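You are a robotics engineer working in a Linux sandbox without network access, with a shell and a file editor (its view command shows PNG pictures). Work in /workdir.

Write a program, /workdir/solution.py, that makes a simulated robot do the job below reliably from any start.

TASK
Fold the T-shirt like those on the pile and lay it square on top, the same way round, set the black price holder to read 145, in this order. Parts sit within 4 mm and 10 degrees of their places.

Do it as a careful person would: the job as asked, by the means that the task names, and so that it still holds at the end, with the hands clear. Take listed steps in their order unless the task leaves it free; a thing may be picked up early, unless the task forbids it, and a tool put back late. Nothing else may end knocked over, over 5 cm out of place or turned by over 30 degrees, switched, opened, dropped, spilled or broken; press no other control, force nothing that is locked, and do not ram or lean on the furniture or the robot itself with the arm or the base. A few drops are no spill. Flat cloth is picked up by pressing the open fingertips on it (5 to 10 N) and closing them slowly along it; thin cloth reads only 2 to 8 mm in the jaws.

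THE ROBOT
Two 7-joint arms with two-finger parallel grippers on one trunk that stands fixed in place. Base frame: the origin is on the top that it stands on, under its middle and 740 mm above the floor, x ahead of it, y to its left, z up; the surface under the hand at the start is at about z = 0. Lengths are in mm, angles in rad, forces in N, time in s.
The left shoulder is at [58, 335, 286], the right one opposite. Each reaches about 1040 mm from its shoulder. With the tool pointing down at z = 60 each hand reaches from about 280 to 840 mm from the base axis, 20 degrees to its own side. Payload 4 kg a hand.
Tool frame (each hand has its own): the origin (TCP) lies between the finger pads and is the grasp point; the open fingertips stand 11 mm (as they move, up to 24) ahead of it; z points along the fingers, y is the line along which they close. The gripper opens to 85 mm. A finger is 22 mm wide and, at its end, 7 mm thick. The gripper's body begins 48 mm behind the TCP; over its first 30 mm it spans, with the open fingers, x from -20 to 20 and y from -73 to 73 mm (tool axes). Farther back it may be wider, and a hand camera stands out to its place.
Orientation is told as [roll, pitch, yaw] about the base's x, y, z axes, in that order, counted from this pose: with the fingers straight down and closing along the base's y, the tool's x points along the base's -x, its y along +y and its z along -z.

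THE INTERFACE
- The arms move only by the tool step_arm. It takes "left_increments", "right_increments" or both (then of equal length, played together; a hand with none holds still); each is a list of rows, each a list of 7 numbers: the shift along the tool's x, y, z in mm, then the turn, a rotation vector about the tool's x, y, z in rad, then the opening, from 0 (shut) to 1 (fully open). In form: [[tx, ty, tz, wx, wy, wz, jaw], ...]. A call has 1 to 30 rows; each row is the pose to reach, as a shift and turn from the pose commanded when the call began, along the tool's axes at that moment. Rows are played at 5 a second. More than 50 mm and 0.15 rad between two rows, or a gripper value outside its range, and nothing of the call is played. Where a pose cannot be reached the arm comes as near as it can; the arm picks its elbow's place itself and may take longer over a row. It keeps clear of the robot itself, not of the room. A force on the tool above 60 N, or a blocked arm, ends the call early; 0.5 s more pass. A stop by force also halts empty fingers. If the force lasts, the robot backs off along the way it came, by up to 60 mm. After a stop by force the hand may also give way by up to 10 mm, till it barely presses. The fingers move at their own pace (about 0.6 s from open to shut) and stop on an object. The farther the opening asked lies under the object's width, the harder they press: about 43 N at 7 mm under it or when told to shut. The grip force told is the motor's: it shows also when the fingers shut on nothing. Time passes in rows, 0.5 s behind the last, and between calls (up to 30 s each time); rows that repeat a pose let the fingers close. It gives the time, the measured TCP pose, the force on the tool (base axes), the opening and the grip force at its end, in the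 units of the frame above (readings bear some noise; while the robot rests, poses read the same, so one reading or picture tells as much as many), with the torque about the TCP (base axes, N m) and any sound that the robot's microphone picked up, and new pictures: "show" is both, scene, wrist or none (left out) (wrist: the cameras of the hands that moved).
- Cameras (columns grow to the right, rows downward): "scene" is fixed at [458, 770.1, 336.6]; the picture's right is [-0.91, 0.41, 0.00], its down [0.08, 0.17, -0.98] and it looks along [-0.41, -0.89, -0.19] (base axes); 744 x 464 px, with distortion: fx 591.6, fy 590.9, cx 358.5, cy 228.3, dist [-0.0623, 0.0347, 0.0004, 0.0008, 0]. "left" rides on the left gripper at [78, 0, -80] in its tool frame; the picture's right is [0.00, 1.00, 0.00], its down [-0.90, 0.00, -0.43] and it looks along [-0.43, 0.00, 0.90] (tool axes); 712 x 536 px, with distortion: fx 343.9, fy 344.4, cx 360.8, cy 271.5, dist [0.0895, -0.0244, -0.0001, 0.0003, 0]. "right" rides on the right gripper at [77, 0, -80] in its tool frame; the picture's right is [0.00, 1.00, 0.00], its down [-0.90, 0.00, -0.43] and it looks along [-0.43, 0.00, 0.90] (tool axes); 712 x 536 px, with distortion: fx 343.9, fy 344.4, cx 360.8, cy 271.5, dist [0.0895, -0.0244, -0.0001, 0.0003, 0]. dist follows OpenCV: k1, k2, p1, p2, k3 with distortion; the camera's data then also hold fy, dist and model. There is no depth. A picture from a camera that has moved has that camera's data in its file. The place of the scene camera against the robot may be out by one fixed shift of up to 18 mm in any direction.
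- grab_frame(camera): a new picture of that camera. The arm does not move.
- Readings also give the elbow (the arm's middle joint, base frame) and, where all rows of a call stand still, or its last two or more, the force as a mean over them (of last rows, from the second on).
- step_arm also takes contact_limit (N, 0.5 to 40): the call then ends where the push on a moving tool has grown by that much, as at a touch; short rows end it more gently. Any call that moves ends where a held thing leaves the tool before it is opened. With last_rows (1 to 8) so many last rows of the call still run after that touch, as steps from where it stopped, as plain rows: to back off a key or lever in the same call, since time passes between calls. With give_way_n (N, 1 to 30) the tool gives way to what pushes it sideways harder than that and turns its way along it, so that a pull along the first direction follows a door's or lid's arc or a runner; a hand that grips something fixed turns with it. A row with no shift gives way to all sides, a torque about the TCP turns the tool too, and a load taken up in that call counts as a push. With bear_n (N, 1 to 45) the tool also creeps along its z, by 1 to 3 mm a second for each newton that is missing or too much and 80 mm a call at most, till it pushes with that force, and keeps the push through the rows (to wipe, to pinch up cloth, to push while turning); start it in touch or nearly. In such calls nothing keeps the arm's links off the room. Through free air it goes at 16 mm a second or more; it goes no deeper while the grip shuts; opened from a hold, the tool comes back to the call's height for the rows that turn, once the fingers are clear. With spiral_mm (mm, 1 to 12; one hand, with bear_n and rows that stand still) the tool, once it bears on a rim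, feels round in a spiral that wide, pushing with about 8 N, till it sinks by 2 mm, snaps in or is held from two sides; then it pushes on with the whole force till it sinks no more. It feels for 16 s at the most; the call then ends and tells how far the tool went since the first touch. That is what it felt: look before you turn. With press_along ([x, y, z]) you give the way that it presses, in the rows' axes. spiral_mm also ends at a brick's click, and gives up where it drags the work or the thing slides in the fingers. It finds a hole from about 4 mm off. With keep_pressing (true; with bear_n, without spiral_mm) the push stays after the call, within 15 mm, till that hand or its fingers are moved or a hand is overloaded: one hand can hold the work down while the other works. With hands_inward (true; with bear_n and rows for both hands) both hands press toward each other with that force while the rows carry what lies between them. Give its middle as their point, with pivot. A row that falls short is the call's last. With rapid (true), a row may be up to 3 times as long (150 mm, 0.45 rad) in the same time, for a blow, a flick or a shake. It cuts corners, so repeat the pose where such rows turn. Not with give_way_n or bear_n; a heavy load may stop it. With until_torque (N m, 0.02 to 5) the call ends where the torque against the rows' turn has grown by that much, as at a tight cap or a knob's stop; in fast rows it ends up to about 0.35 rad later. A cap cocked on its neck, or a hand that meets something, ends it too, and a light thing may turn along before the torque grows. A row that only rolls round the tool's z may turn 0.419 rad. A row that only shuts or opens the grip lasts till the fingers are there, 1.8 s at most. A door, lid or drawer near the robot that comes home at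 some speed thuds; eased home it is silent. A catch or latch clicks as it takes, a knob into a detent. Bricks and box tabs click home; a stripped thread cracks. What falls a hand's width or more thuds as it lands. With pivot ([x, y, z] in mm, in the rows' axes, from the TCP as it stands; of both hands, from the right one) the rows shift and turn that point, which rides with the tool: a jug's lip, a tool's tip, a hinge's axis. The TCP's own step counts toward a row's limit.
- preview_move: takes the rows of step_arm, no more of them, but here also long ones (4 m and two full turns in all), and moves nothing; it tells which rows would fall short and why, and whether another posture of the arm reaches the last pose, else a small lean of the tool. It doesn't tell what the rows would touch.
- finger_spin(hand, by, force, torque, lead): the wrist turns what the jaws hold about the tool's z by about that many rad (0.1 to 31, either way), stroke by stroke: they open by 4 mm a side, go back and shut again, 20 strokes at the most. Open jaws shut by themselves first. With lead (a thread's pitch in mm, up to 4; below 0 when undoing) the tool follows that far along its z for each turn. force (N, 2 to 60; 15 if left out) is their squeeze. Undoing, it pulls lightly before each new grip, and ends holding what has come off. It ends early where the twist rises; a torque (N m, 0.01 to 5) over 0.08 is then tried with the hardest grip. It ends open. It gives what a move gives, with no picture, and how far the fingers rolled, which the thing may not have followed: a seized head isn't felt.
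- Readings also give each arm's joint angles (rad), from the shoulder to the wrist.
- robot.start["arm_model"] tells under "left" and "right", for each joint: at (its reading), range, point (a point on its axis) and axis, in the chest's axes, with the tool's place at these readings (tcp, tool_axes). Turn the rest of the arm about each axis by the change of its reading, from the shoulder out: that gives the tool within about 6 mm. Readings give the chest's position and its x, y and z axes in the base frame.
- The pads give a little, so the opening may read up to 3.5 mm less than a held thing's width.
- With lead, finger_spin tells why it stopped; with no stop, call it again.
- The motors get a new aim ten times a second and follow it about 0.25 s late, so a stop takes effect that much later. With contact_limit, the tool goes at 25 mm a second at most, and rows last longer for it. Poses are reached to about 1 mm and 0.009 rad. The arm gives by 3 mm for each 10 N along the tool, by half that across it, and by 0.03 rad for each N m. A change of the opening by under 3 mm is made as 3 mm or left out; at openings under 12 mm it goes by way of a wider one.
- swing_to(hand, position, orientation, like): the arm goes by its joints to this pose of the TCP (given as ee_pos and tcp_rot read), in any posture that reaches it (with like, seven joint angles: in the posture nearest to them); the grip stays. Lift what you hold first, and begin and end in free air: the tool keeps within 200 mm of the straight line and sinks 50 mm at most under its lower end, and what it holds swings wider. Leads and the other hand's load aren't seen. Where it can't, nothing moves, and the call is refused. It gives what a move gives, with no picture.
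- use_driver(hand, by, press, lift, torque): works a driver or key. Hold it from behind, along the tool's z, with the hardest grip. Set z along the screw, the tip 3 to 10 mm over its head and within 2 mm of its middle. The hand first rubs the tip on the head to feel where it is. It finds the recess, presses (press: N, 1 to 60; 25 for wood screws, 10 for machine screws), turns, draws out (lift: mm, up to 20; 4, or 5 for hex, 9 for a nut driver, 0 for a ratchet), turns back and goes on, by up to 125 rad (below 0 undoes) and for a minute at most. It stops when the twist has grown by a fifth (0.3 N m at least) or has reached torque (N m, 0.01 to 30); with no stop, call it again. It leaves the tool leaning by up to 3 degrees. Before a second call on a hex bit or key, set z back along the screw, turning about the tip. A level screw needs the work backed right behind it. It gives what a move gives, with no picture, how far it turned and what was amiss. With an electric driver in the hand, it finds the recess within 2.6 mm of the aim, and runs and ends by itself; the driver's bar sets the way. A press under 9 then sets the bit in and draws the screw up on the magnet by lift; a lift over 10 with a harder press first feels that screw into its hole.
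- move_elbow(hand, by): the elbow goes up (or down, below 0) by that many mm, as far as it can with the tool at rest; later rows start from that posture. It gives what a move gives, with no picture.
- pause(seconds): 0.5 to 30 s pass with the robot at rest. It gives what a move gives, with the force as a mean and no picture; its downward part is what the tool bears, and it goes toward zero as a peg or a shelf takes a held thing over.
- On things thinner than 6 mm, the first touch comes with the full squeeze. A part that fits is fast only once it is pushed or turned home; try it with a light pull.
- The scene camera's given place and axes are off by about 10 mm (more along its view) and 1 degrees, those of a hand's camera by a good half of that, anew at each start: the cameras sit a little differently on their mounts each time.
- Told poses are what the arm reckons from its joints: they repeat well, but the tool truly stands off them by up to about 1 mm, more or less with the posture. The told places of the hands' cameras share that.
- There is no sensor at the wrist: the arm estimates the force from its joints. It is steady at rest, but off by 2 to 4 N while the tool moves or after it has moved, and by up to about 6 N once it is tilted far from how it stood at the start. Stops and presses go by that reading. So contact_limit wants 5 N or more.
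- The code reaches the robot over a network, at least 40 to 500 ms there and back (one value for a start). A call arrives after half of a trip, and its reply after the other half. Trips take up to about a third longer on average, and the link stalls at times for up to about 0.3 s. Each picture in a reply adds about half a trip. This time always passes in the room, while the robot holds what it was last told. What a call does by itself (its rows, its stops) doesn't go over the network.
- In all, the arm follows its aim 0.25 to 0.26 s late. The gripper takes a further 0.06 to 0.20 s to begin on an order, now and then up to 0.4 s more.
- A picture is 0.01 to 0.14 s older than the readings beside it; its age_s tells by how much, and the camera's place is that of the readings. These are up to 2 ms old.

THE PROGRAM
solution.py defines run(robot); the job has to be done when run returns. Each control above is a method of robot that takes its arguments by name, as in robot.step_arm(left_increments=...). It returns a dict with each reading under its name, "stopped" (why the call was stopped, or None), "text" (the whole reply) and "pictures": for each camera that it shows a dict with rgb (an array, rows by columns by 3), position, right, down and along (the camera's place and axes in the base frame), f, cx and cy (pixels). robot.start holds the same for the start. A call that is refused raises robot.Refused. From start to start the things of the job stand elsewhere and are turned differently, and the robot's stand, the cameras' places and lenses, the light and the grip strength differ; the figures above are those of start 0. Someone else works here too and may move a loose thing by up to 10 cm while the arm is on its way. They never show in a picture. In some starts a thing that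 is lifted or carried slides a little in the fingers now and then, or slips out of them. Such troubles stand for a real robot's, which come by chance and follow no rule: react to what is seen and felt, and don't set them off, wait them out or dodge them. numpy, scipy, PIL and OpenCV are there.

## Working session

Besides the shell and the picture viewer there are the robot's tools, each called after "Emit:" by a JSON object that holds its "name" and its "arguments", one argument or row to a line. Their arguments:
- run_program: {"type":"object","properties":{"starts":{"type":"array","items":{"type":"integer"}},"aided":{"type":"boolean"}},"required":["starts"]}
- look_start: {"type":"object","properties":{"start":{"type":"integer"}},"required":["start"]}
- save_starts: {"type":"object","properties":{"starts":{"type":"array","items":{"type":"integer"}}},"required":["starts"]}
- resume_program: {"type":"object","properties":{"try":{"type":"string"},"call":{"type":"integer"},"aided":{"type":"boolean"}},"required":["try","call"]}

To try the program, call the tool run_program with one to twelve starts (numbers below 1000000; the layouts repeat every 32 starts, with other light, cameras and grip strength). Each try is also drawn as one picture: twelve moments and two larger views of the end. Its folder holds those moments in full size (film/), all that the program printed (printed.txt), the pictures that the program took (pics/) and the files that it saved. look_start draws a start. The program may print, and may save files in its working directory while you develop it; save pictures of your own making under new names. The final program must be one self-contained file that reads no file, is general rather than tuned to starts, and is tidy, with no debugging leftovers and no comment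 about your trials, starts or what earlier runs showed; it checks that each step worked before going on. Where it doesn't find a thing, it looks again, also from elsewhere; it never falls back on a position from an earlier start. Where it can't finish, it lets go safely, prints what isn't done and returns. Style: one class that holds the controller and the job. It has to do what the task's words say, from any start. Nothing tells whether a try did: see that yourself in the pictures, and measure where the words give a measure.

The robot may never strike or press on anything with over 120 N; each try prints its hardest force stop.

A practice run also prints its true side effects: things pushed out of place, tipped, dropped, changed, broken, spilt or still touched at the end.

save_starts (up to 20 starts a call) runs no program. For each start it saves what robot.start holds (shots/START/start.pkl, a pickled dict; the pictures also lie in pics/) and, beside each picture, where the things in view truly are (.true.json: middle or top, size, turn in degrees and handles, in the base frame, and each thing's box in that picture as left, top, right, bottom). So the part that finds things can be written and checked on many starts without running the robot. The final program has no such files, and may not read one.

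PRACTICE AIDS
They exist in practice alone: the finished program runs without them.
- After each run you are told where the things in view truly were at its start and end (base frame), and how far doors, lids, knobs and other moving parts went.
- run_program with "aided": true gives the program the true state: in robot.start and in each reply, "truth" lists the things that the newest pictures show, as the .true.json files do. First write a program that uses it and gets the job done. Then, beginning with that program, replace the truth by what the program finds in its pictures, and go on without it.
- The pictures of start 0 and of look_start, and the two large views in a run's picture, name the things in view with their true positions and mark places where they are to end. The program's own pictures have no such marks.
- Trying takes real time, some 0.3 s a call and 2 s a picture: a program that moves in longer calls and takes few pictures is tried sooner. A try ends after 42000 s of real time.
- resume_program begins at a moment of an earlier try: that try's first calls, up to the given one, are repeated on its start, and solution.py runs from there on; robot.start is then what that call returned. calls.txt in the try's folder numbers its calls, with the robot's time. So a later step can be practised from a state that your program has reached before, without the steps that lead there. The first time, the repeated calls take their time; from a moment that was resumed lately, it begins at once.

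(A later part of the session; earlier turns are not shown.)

View /workdir/view/a.jpg

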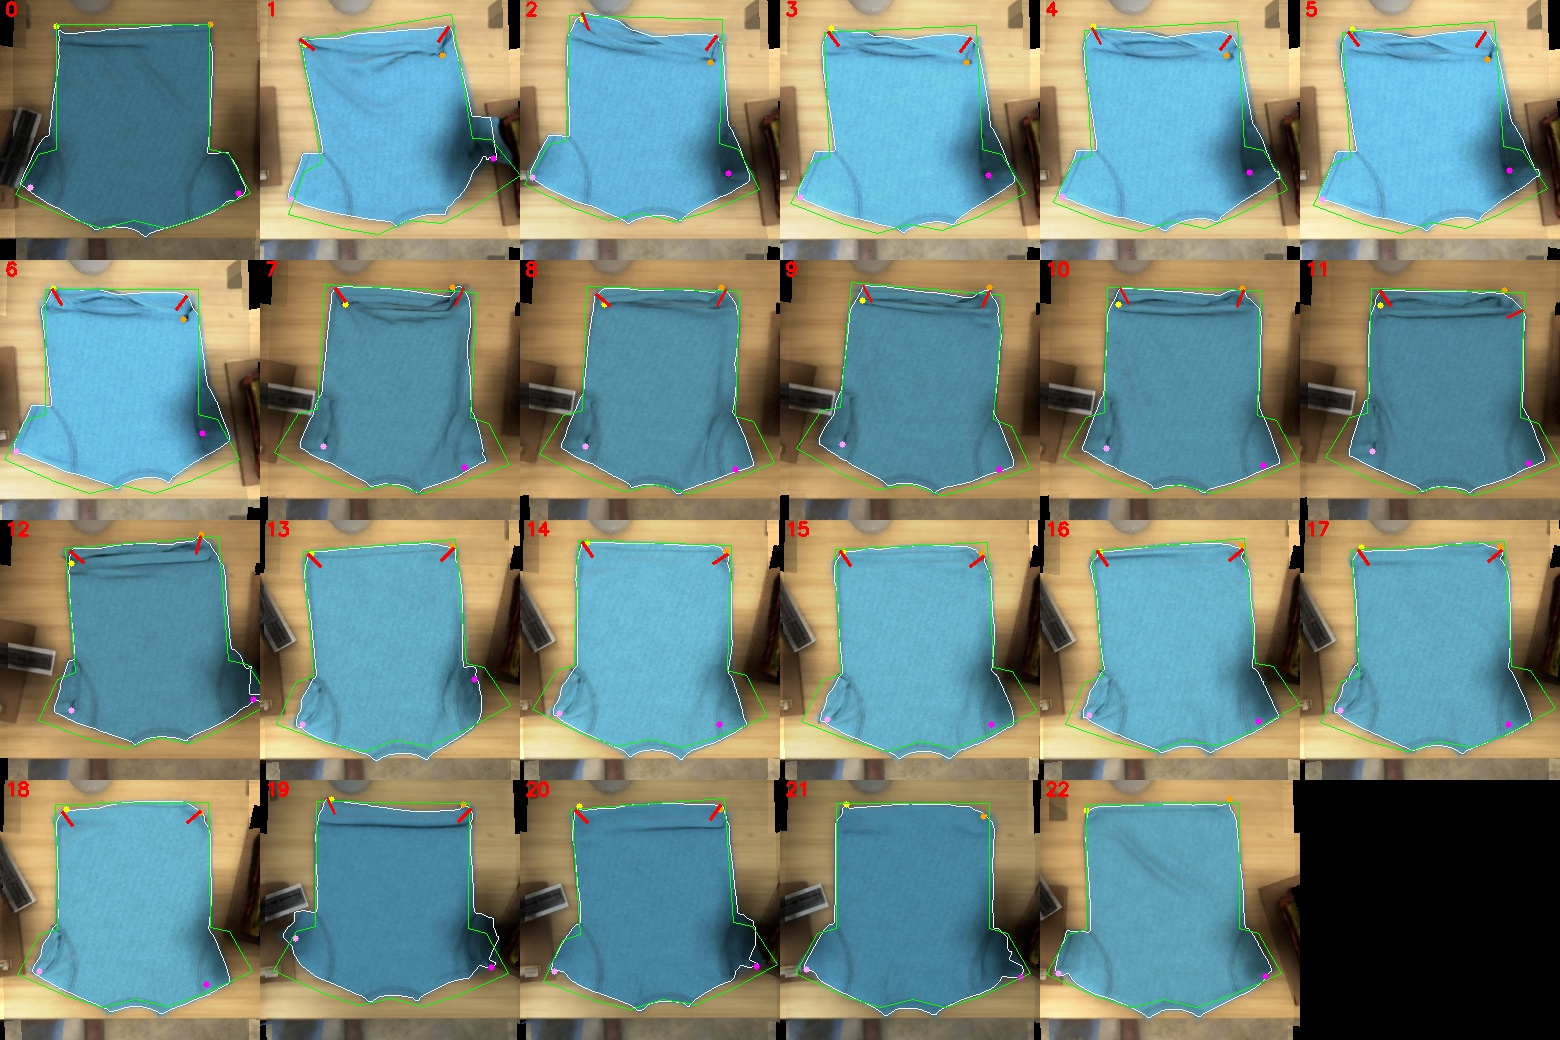

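```bash
cd /workdir && wc -l dev/*.py && sed -n 1,420p dev/job.py
```

```text
   154 dev/bot.py
    58 dev/cal.py
     8 dev/exp.py
    30 dev/exp031.py
  1074 dev/job.py
  1064 dev/job_m1.py
  1072 dev/job_m7.py
    50 dev/kin.py
    23 dev/plotlay.py
   109 dev/rig.py
    94 dev/see.py
    15 dev/t1.py
    14 dev/t2.py
    12 dev/t3.py
    22 dev/t4.py
    15 dev/t5.py
    12 dev/t6.py
    17 dev/t7.py
    16 dev/ws.py
    46 dev/xfer.py
  3905 total
"""Folds a T-shirt onto its pile, then sets a price holder to 145."""
import itertools

import cv2
import numpy as np
from scipy.spatial.transform import Rotation

HANDS = ("left", "right")
OTHER = {"left": "right", "right": "left"}
SIDE = {"left": 1.0, "right": -1.0}
UP = np.array([0.0, 0.0, 1.0])

# The arm, in mm. The hand is a set of balls: place from the shut fingertips in tool axes, and radius.
TIP = 24.0
UPPER_ARM, FOREARM, WRIST = 420.8, 314.4, 309.5
HAND_BALLS = np.array([[0, 0, -275, 46], [0, 0, -215, 46], [0, 0, -160, 46], [0, 0, -115, 40],
                       [78, 28, -115, 24], [78, -28, -115, 24], [0, 44, -88, 24], [0, -44, -88, 24], [0, 28, -48, 17], [0, -28, -48, 17],
                       [0, 20, -14, 12], [0, -20, -14, 12]], float)
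RADII = np.r_[np.full(9, 50.0), HAND_BALLS[:, 3]]
CAMERA, SIGHT = np.array([78.0, 0.0, -104.0]), np.array([-0.28, 0.0, 0.96])
SURVEY = {"left": [[380, 200, 380, -1.57, 0, 0], [350, 130, 300, -0.6, -0.1, 0.3], [430, 100, 340, 0, 0, 0],
                   [400, 100, 300, 0.8, 0.35, 0], [350, 120, 380, 1.57, 0, -0.1]],
          "right": [[330, -330, 400, -1.57, 0, 0.15], [330, -400, 300, -0.6, -0.1, -0.3], [430, -480, 340, 0, 0, 0],
                    [400, -420, 300, 0.8, 0.35, 0], [380, -400, 380, 1.57, 0, 0]]}
CELL = 2.0
GRID = np.stack(np.meshgrid(np.arange(-80, 780, CELL), np.arange(-820, 820, CELL), indexing="ij"), -1)

# Half of the flat shirt's outline, from the middle of its hem; half the sides of a folded one, and the pile's top.
HALF_SHIRT = np.array([[0, 153], [250, 153], [260, 190], [340, 235], [385, 135], [408, 65], [392, 0]], float)
SHIRT = np.r_[HALF_SHIRT, HALF_SHIRT[-2::-1] * [1, -1]]
FOLDED, PILE_TOP = np.array([114.5, 94.5]), 66.0
CREASE = np.array([0.0, 98.0, 0.017])
CLAMP = 95.0

PRICE = "145"
PITCH, SLOT_DEPTH, TILE_HEIGHT, TILE_TOP, TILE_GRIP = 48.0, 16.0, 58.0, 64.0, 20.0


def unit(v):
    v = np.asarray(v, float)
    return v / np.maximum(np.linalg.norm(v, axis=-1, keepdims=True), 1e-9)


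def bearing(v):
    return np.arctan2(v[..., 1], v[..., 0])


def heading(angle):
    return np.stack([np.cos(angle), np.sin(angle)], -1)


def across(v):
    return np.stack([-v[..., 1], v[..., 0]], -1)


def wrap(angle):
    return (angle + np.pi) % (2 * np.pi) - np.pi


def axes(pose):
    """Tool axes (as columns) of poses [x, y, z, yaw, lean, side lean].

    x, y, z is the point between the shut fingertips and yaw the side on which the camera
    stands. The fingers point down, leaning toward the camera's side and to the left of it.
    """
    pose = np.asarray(pose, float)
    flat = pose.reshape(-1, pose.shape[-1])
    zero = np.zeros(len(flat))
    turn = Rotation.from_rotvec(np.c_[zero, zero, flat[:, 3]]) * Rotation.from_rotvec(np.c_[flat[:, 5], -flat[:, 4], zero])
    return (turn.as_matrix() * [1, -1, -1]).reshape(pose.shape[:-1] + (3, 3))


def as_pose(tip, turn, about):
    """The pose with these tool axes whose yaw lies nearest to about."""
    z = turn[:, 2]
    lean = unit(z[:2]) * np.arccos(np.clip(-z[2], -1, 1))
    yaw = about + wrap(bearing(Rotation.from_rotvec([-lean[1], lean[0], 0]).apply(turn[:, 0])) - about)
    return np.r_[tip, yaw, lean @ heading(yaw), lean @ heading(yaw + np.pi / 2)]


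def frames(places):
    """Axes (as columns) of things at places [x, y, z, yaw, pitch, roll]."""
    return Rotation.from_euler("ZYX", np.array(places)[..., 3:6]).as_matrix()


def raised(flat, z):
    return np.concatenate([flat, np.broadcast_to(z, flat.shape[:-1])[..., None]], -1)


def placed(points, place):
    """Flat points of a thing at [x, y, turn], in the base frame."""
    points = np.asarray(points, float)
    return place[:2] + points[..., :1] * heading(place[2]) + points[..., 1:2] * across(heading(place[2]))


def local(points, place):
    off = np.asarray(points, float)[..., :2] - place[:2]
    return np.stack([off @ heading(place[2]), off @ across(heading(place[2]))], -1)


def is_blue(rgb):
    r, g, b = np.moveaxis(rgb.astype(np.float32), -1, 0)
    return (b > 1.25 * r + 4) & (g > 1.15 * r + 2) & (b < 1.75 * g + 4) & (g < 1.3 * b)


def patches(mask, least):
    """The mask's patches of at least so many square mm, filled, the largest first."""
    outlines = cv2.findContours(cv2.morphologyEx(mask.astype(np.uint8), cv2.MORPH_OPEN, np.ones((3, 3))), cv2.RETR_EXTERNAL, cv2.CHAIN_APPROX_NONE)[0]
    outlines = sorted((o for o in outlines if cv2.contourArea(o) * CELL ** 2 > least), key=cv2.contourArea, reverse=True)
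    return [cv2.drawContours(np.zeros(mask.shape, np.uint8), [o], 0, 1, -1) > 0 for o in outlines]


def ring(hx, hy, z, x=0.0):
    corners = np.array([[x - hx, -hy, z], [x + hx, -hy, z], [x + hx, hy, z], [x - hx, hy, z]], float)
    return np.stack([corners, np.roll(corners, -1, 0)], 1)


# Edges of the holder and of a tile, from the middle of their tops. A digit reads along x and faces -y.
HOLDER = np.concatenate([ring(78, 25, -23), ring(78, 25, -23), ring(75, 16, -18), ring(72, 10.5, 0)]
                        + [ring(19.6, 4.2, 0, x) for x in (-PITCH, 0, PITCH)])
TILE = np.concatenate([ring(18, 3, 0), ring(18, 3, 0), np.stack([ring(18, 3, 0)[:, 0], ring(18, 3, -38)[:, 0]], 1)])


def joined(*wishes):
    return {hand: [wish for part in wishes for wish in part[hand]] for hand in wishes[0]}


def aim(point, z, turn=0.0, lean=(0.0, 0.0), free=(0.3, 0.6, 0.5)):
    """A wish for the planner: the fingertips' place, the turn of the yaw since the wish before, the
    lean in base axes, and how freely (rad) yaw, lean and side lean may differ from these."""
    return np.r_[point[:2], z, turn, lean, free]


def note(*a):
    pass


class Job:
    def __init__(self, robot):
        self.robot = robot
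        self.now = robot.start
        chest = np.array(robot.start["chest position"], float)
        model = robot.start["arm_model"]
        self.shoulder = {h: chest + [*model[h]["point"][0][:2], model[h]["point"][1][2]] for h in HANDS}
        self.jaw = {h: 1.0 for h in HANDS}
        self.mount = {h: np.zeros(6) for h in HANDS}
        self.boxes = {"stand": (chest[0] - 40, chest[1], 0.0, 95, 75, 700)}

    # ------------------------------------------------------------------ moving

    def call(self, control, **arguments):
        reply = getattr(self.robot, control)(**arguments)
        if "left_ee_pos" in reply:
            self.now = reply
        return reply

    def tool(self, hand):
        turn = Rotation.from_euler("xyz", self.now[hand + "_tcp_rot"]).as_matrix() * [-1, 1, -1]
        return np.array(self.now[hand + "_ee_pos"], float), turn

    def pose(self, hand):
        tcp, turn = self.tool(hand)
        joints = self.now[hand + "_joint angles"]
        about = -SIDE[hand] * (joints[0] + joints[2] * np.cos(joints[1]) + joints[6] + joints[4] * np.cos(joints[5]))
        return as_pose(tcp + TIP * turn[:, 2], turn, about)

    def rows(self, hand, track):
        tcp, turn = self.tool(hand)
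        goal = axes(track)
        shift = (track[:, :3] - TIP * goal[:, :, 2] - tcp) @ turn
        return np.c_[shift, Rotation.from_matrix(turn.T @ goal).as_rotvec(), track[:, 6]].tolist()

    def move(self, *ways, speed=210.0, **options):
        """Moves through ways, each a dict from hand to pose, with the opening as a seventh number."""
        hands = [h for h in HANDS if any(h in way for way in ways)]
        at = {h: np.r_[self.pose(h), self.jaw[h]] for h in hands}
        track = {h: [] for h in hands}
        for way in ways:
            goal = {h: np.r_[way.get(h, ()), at[h][len(way.get(h, ())):]] for h in hands}
            count = 1
            for h in hands:
                change = goal[h] - at[h]
                turn = abs(change[3]) + np.linalg.norm(change[4:6])
                count = max(count, int(np.ceil(5 * max(np.linalg.norm(change[:3]) / speed, turn / 0.62))))
            for h in hands:
                track[h].extend(np.linspace(at[h], goal[h], count + 1)[1:])
            at = goal
        for first in range(0, len(track[hands[0]]), 30):
            part = {h: np.array(track[h][first:first + 30]) for h in hands}
            reply = self.call("step_arm", **{h + "_increments": self.rows(h, part[h]) for h in hands}, **options)
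            self.jaw.update({h: part[h][-1, 6] for h in hands})
            if reply["stopped"] or "out of reach" in reply["text"]:
                return False
        return True

    def grip(self, hands, opening, **options):
        return self.move({h: np.r_[self.pose(h), opening] for h in hands}, **options)

    # ------------------------------------------------------------------ planning

    def posture(self, hand, poses):
        """Elbow, wrist and tool axes with the elbow up, and how far the arm is stretched, bent and rolled."""
        turn = axes(poses)
        shoulder = self.shoulder[hand]
        wrist = poses[..., :3] - (WRIST + TIP) * turn[..., 2]
        span = np.linalg.norm(wrist - shoulder, axis=-1, keepdims=True)
        along = (wrist - shoulder) / span
        part = np.minimum((span ** 2 + UPPER_ARM ** 2 - FOREARM ** 2) / (2 * span), UPPER_ARM - 1)
        elbow = shoulder + along * part + unit(UP - along * along[..., 2:]) * np.sqrt(UPPER_ARM ** 2 - part ** 2)
        forearm = np.einsum("...i,...ij->...j", unit(wrist - elbow), turn)
        about = poses[..., 3] - bearing(wrist - shoulder)
        roll = about + wrap(bearing(forearm) - about)
        return elbow, wrist, turn, span[..., 0], np.arccos(np.clip(forearm[..., 2], -1, 1)), roll

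    def strain(self, poses):
        """By how much (mm) both arms' poses leave their reach or come too near to anything; zero is good."""
        found, balls = [], {}
        boxes = np.array(list(self.boxes.values()), float)
        for hand in HANDS:
            elbow, wrist, turn, span, bend, roll = self.posture(hand, poses[hand])
            shoulder, elbow, wrist = self.shoulder[hand], elbow[..., None, :], wrist[..., None, :]
            tool = poses[hand][..., None, :3] + np.einsum("...ij,kj->...ki", turn, HAND_BALLS[:, :3])
            balls[hand] = np.concatenate([shoulder + (elbow - shoulder) * np.linspace(0, 1, 5)[:, None],
                                          elbow + (wrist - elbow) * np.linspace(0.25, 1, 4)[:, None], tool], -2)
            found.append(np.stack([262 - span, span - 712, 200 * (bend - 1.93), 200 * (0.25 - bend), 200 * (abs(roll) - 2.7),
                                   150 - np.linalg.norm(wrist[..., 0, :2] - shoulder[:2], axis=-1)], -1))
            found.append((HAND_BALLS[:, 3] + 6 - tool[..., 2])[..., :-2])
            for column in self.shoulder.values():
                off = tool - column
                off[..., 2] = np.maximum(off[..., 2], 0)
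                found.append(HAND_BALLS[:, 3] + 66 - np.linalg.norm(off, axis=-1))
            off = tool[..., None, :2] - boxes[:, :2]
            out = np.stack([abs((off * heading(boxes[:, 2])).sum(-1)) - boxes[:, 3],
                            abs((off * across(heading(boxes[:, 2]))).sum(-1)) - boxes[:, 4], tool[..., 2:] - boxes[:, 5]], -1)
            distance = np.linalg.norm(np.maximum(out, 0), axis=-1) + np.minimum(out.max(-1), 0)
            found.append(HAND_BALLS[:, 3] + 8 - distance.min(-1))
        apart = np.linalg.norm(balls["left"][..., None, :] - balls["right"][..., None, :, :], axis=-1) - RADII - RADII[:, None]
        found.append(25 - apart.min(-1))
        return np.maximum(np.concatenate(found, -1), 0)

    def strain_of(self, hand, poses):
        """The worst strain in each of one hand's poses, with the other hand where it is."""
        return self.strain({hand: poses, OTHER[hand]: np.broadcast_to(self.pose(OTHER[hand]), poses.shape)}).max(-1)

    def lean_to_reach(self, hand, points):
        """The least lean, straight from or to the shoulder, that brings each point within the arm's reach."""
        off, tilt = points[:, :3] - self.shoulder[hand], np.linspace(-1.3, 1.3, 27)[:, None]
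        out = np.linalg.norm(off[:, :2], axis=1) - (WRIST + TIP) * np.sin(tilt)
        span = np.hypot(out, off[:, 2] + (WRIST + TIP) * np.cos(tilt))
        return unit(off[:, :2]) * tilt[(20 * abs(tilt) + np.max([0 * out, 265 - span, span - 710, 150 - out], 0)).argmin(0)]

    def plan(self, wishes, yaws=None):
        """Chooses the tool orientations for lists of wishes (see aim), one list a hand.

        A hand in yaws starts afresh at its first wish, with that yaw or the opposite one; any other goes on
        from where it is. Returns the cost, the worst strain and the ways.
        """
        yaws = yaws or {}
        hands = list(wishes)
        wish = np.array([wishes[h] for h in hands], float)
        here = {h: self.pose(h) for h in HANDS}
        starts = []
        for hand, first in zip(hands, wish[:, 0]):
            ahead = bearing(first[:3] - self.shoulder[hand])
            options = [here[hand][3]]
            if hand in yaws:
                options = ahead + wrap(2 * (yaws[hand] - ahead)) / 2 + np.array([-np.pi, 0, np.pi])
                options = options[np.argsort(abs(options + wish[hands.index(hand), :, 3].sum() / 2 - ahead))[:2]]
            starts.append(options)

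        def poses_of(x, start):
            change = x.reshape(len(x), len(hands), -1, 3) * wish[..., 6:]
            yaw = np.array(start)[:, None] + np.cumsum(wish[..., 3] + change[..., 0], -1)
            lean = np.stack([(wish[..., 4:6] * heading(yaw)).sum(-1), (wish[..., 4:6] * across(heading(yaw))).sum(-1)], -1)
            place = np.broadcast_to(wish[..., :3], yaw.shape + (3,))
            return np.concatenate([place, yaw[..., None], lean + change[..., 1:]], -1)

        def residuals(x, start):
            ways = poses_of(x, start)
            poses = {}
            for hand in HANDS:
                way = ways[:, hands.index(hand)] if hand in hands else np.broadcast_to(here[hand], ways[:, 0].shape)
                before = way[:, :1] if hand in yaws else np.broadcast_to(here[hand], way[:, :1].shape)
                poses[hand] = np.concatenate([way, (way + np.concatenate([before, way[:, :-1]], 1)) / 2], 1)
            smooth = np.diff(ways[..., 4:], axis=2).reshape(len(x), -1)
            return np.c_[x, smooth, self.strain(poses).reshape(len(x), -1) / 3]

        best, reaching = None, np.array([self.lean_to_reach(h, points) for h, points in zip(hands, wish)])
        for start in itertools.product(*starts):
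            facing = heading(np.array(start)[:, None] + np.cumsum(wish[..., 3], -1))
            x = np.stack([0 * facing[..., 0], (reaching * facing).sum(-1), (reaching * across(facing)).sum(-1)], -1)
            x = np.clip(x / wish[..., 6:], -2, 2).ravel()
            for _ in range(30):
                r = residuals(x + np.r_[np.zeros((1, len(x))), 1e-3 * np.eye(len(x))], start)
                slope = (r[1:] - r[0]) / 1e-3
                steps = np.array([np.linalg.solve(slope @ slope.T + damping * np.eye(len(x)), slope @ r[0]) for damping in (0, 10, 100, 1e3, 1e4)])
                steps /= np.maximum(1, 2.5 * abs(steps * wish[..., 6:].ravel()).max(1, keepdims=True))
                trials = x - np.concatenate([steps, 0.3 * steps, 0.1 * steps, 0 * steps[:1]])
                costs = (residuals(trials, start) ** 2).sum(1)
                x = trials[costs.argmin()]
                if costs.min() > 0.997 * costs[-1] - 0.01:
                    break
            if best is None or costs.min() < best[0]:
                worst = 3 * residuals(x[None], start)[0, len(x) + 2 * wish[:, 1:, 0].size:].max()
                best = costs.min(), worst, [dict(zip(hands, way)) for way in poses_of(x[None], start)[0].swapaxes(0, 1)]
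        return best

    def swing(self, hand, pose):
        """Goes by the joints to a pose, into the posture with the elbow up."""
        elbow, wrist, turn, _, bend, roll = self.posture(hand, pose)
        upper, forearm = unit(elbow - self.shoulder[hand]), unit(wrist - elbow)
        normal = unit(np.cross(upper, forearm))
        outward = heading(bearing(wrist - self.shoulder[hand]))
        like = [-SIDE[hand] * bearing(outward), np.arctan2(upper[:2] @ outward, upper[2]), 0, np.arccos(upper @ forearm),
                SIDE[hand] * np.arctan2(turn[:, 2] @ normal, turn[:, 2] @ np.cross(normal, forearm)), bend, -SIDE[hand] * roll]
        try:
            self.call("swing_to", hand=hand, position=(pose[:3] - TIP * turn[:, 2]).tolist(), like=[float(q) for q in like],
                      orientation=Rotation.from_matrix(turn * [-1, 1, -1]).as_euler("xyz").tolist())
        except self.robot.Refused:
            return False
        return True

    def travel(self, goal):
        """Takes empty hands to poses through free air, and leaves their elbows up."""
        here = {h: self.pose(h) for h in HANDS}
        there = {h: goal.get(h, here[h])[:6] for h in HANDS}
        routes = [[there]] + [[{**here, h: there[h]}, there] for h in HANDS]
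        for first, second in (HANDS, HANDS[::-1]):
            aside = np.r_[self.shoulder[first][:2] + [330, SIDE[first] * 60], 330, (here[first][3] + there[first][3]) / 2, 0, 0]
            routes.append([{first: aside, second: here[second]}, {first: aside, second: there[second]}, there])

        def cost(route):
            track = {h: np.concatenate([np.linspace(a[h], b[h], 9) for a, b in zip([here] + route, route)]) for h in HANDS}
            return self.strain(track).max() + 2 * len(route)

        above = {h: there[h] + [0, 0, max(0, 170 - there[h][2]), 0, 0, 0] for h in HANDS}
        routes += [[{h: above[h] if way[h] is there[h] else way[h] for h in HANDS} for way in route] + [there] for route in routes]
        route = min(routes, key=cost)
        if not self.move(*[{h: np.r_[way[h], goal.get(h, here[h])[6:]] for h in HANDS} for way in route]):
            for hand in goal:
                self.swing(hand, there[hand])
        for hand in goal:
            if np.linalg.norm(self.posture(hand, self.pose(hand))[0] - self.now[hand + "_elbow"]) > 70:
                self.swing(hand, there[hand])

    # ------------------------------------------------------------------ cloth

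    def holds(self, hands):
        return all(self.jaw[h] == 0 and self.now[h + "_finger_gap"] > 1.4 for h in hands)

    def pinch(self, way, opening):
        """Presses the open fingertips on cloth at the poses in way and shuts them slowly."""
        near = {h: np.r_[p[:3] - 8 * axes(p)[:, 2], p[3:6], opening] for h, p in way.items()}
        self.move({h: p + [0, 0, 22, 0, 0, 0, 0] for h, p in near.items()}, near)
        self.move(*[{h: self.pose(h) for h in way}] * 8, bear_n=8)
        self.move(*[{h: np.r_[self.pose(h), share * opening] for h in way} for share in (0.75, 0.5, 0.25, 0, 0)], bear_n=8)

    def plan_pick(self, grips, onward):
        """Plans pinches at grips (for each hand, a point and the way into the cloth) and the wishes after them."""
        wishes = {h: [aim(point, 80), aim(point, 0, free=(0.05, 0.6, 0.05)), *onward[h]] for h, (point, inward) in grips.items()}
        return self.plan(wishes, {h: bearing(inward) + np.pi / 2 for h, (_, inward) in grips.items()})

    def pick(self, grips, onward, opening=0.4):
        """Pinches the cloth at grips, a little farther in where the jaws come up empty."""
        plan = self.plan_pick(grips, onward)
        note("pick", plan)
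        if plan[1] > 30:
            return False
        hover, down = plan[2][:2]
        self.travel({h: np.r_[pose, opening] for h, pose in hover.items()})
        for deeper in (0, 9, 20):
            empty = [h for h in grips if not self.holds([h])]
            if empty:
                if deeper:
                    self.move({h: np.r_[hover[h], opening] for h in empty})
                self.pinch({h: down[h] + np.r_[deeper * grips[h][1], 0, 0, 0, 0] for h in empty}, opening)
        return self.holds(grips)

    def carry(self, wishes, **options):
        plan = self.plan(wishes)
        note("carry", plan)
        self.move(*plan[2], **options)
        return self.holds(wishes)

    def drop(self, hands=HANDS):
        """Opens those of the hands that are shut and takes them up."""
        shut = [h for h in hands if self.jaw[h] == 0]
        if shut:
            self.grip(shut, 0.4)
            self.carry({h: [aim(self.pose(h), self.pose(h)[2] + 90)] for h in shut})

    def put_down(self):
        """Lowers whatever cloth is still held onto the lane, and lets go."""
        holding = [h for h in HANDS if self.holds([h]) and self.pose(h)[2] > 130]
        self.drop([h for h in HANDS if not self.holds([h])])
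        if len(holding) == 1:
            self.stand_by(OTHER[holding[0]])
        if holding:
            self.carry({h: [aim([x, self.lane + SIDE[h] * (120 * len(holding) - 120)], z) for x, z in ((400, self.pose(h)[2]), (330, 110))] for h in holding})
        self.drop()

    def clearance(self, point):
        """The lowest height at which fingertips pass over the things near a point."""
        return max([0] + [box[5] + 30 for box in self.boxes.values() if box[5] < 200 and (abs(local(point, np.array(box[:3]))) - box[3:5]).max() < 28])

    def pair(self, middle, turn, span, z, change=0.0):
        """Wishes for both hands, span apart round middle; turn is that of the line between them, from the y axis."""
        points = {h: middle + SIDE[h] * span / 2 * across(heading(turn)) for h in HANDS}
        return {h: [aim(point, max(z, self.clearance(point)), change)] for h, point in points.items()}

    def span(self):
        return np.linalg.norm(self.pose("left")[:3] - self.pose("right")[:3])

    def hoist(self, points, turn, z):
        """Wishes that take the cloth up from two points till it hangs over the lane, not quite taut."""
        left, right = points["left"][:2], points["right"][:2]
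        span, middle = np.linalg.norm(left - right) - 20, np.array([400, self.lane])
        change = turn - wrap(bearing(left - right) - np.pi / 2)
        first = {h: [aim(points[h][:2] + SIDE[h] * 10 * unit(right - left), points[h][2] + 70)] for h in HANDS}
        return joined(first, *[self.pair(middle + (1 - share) * ((left + right) / 2 - middle), turn - (1 - share) * change, span, height * z, change / 3)
```

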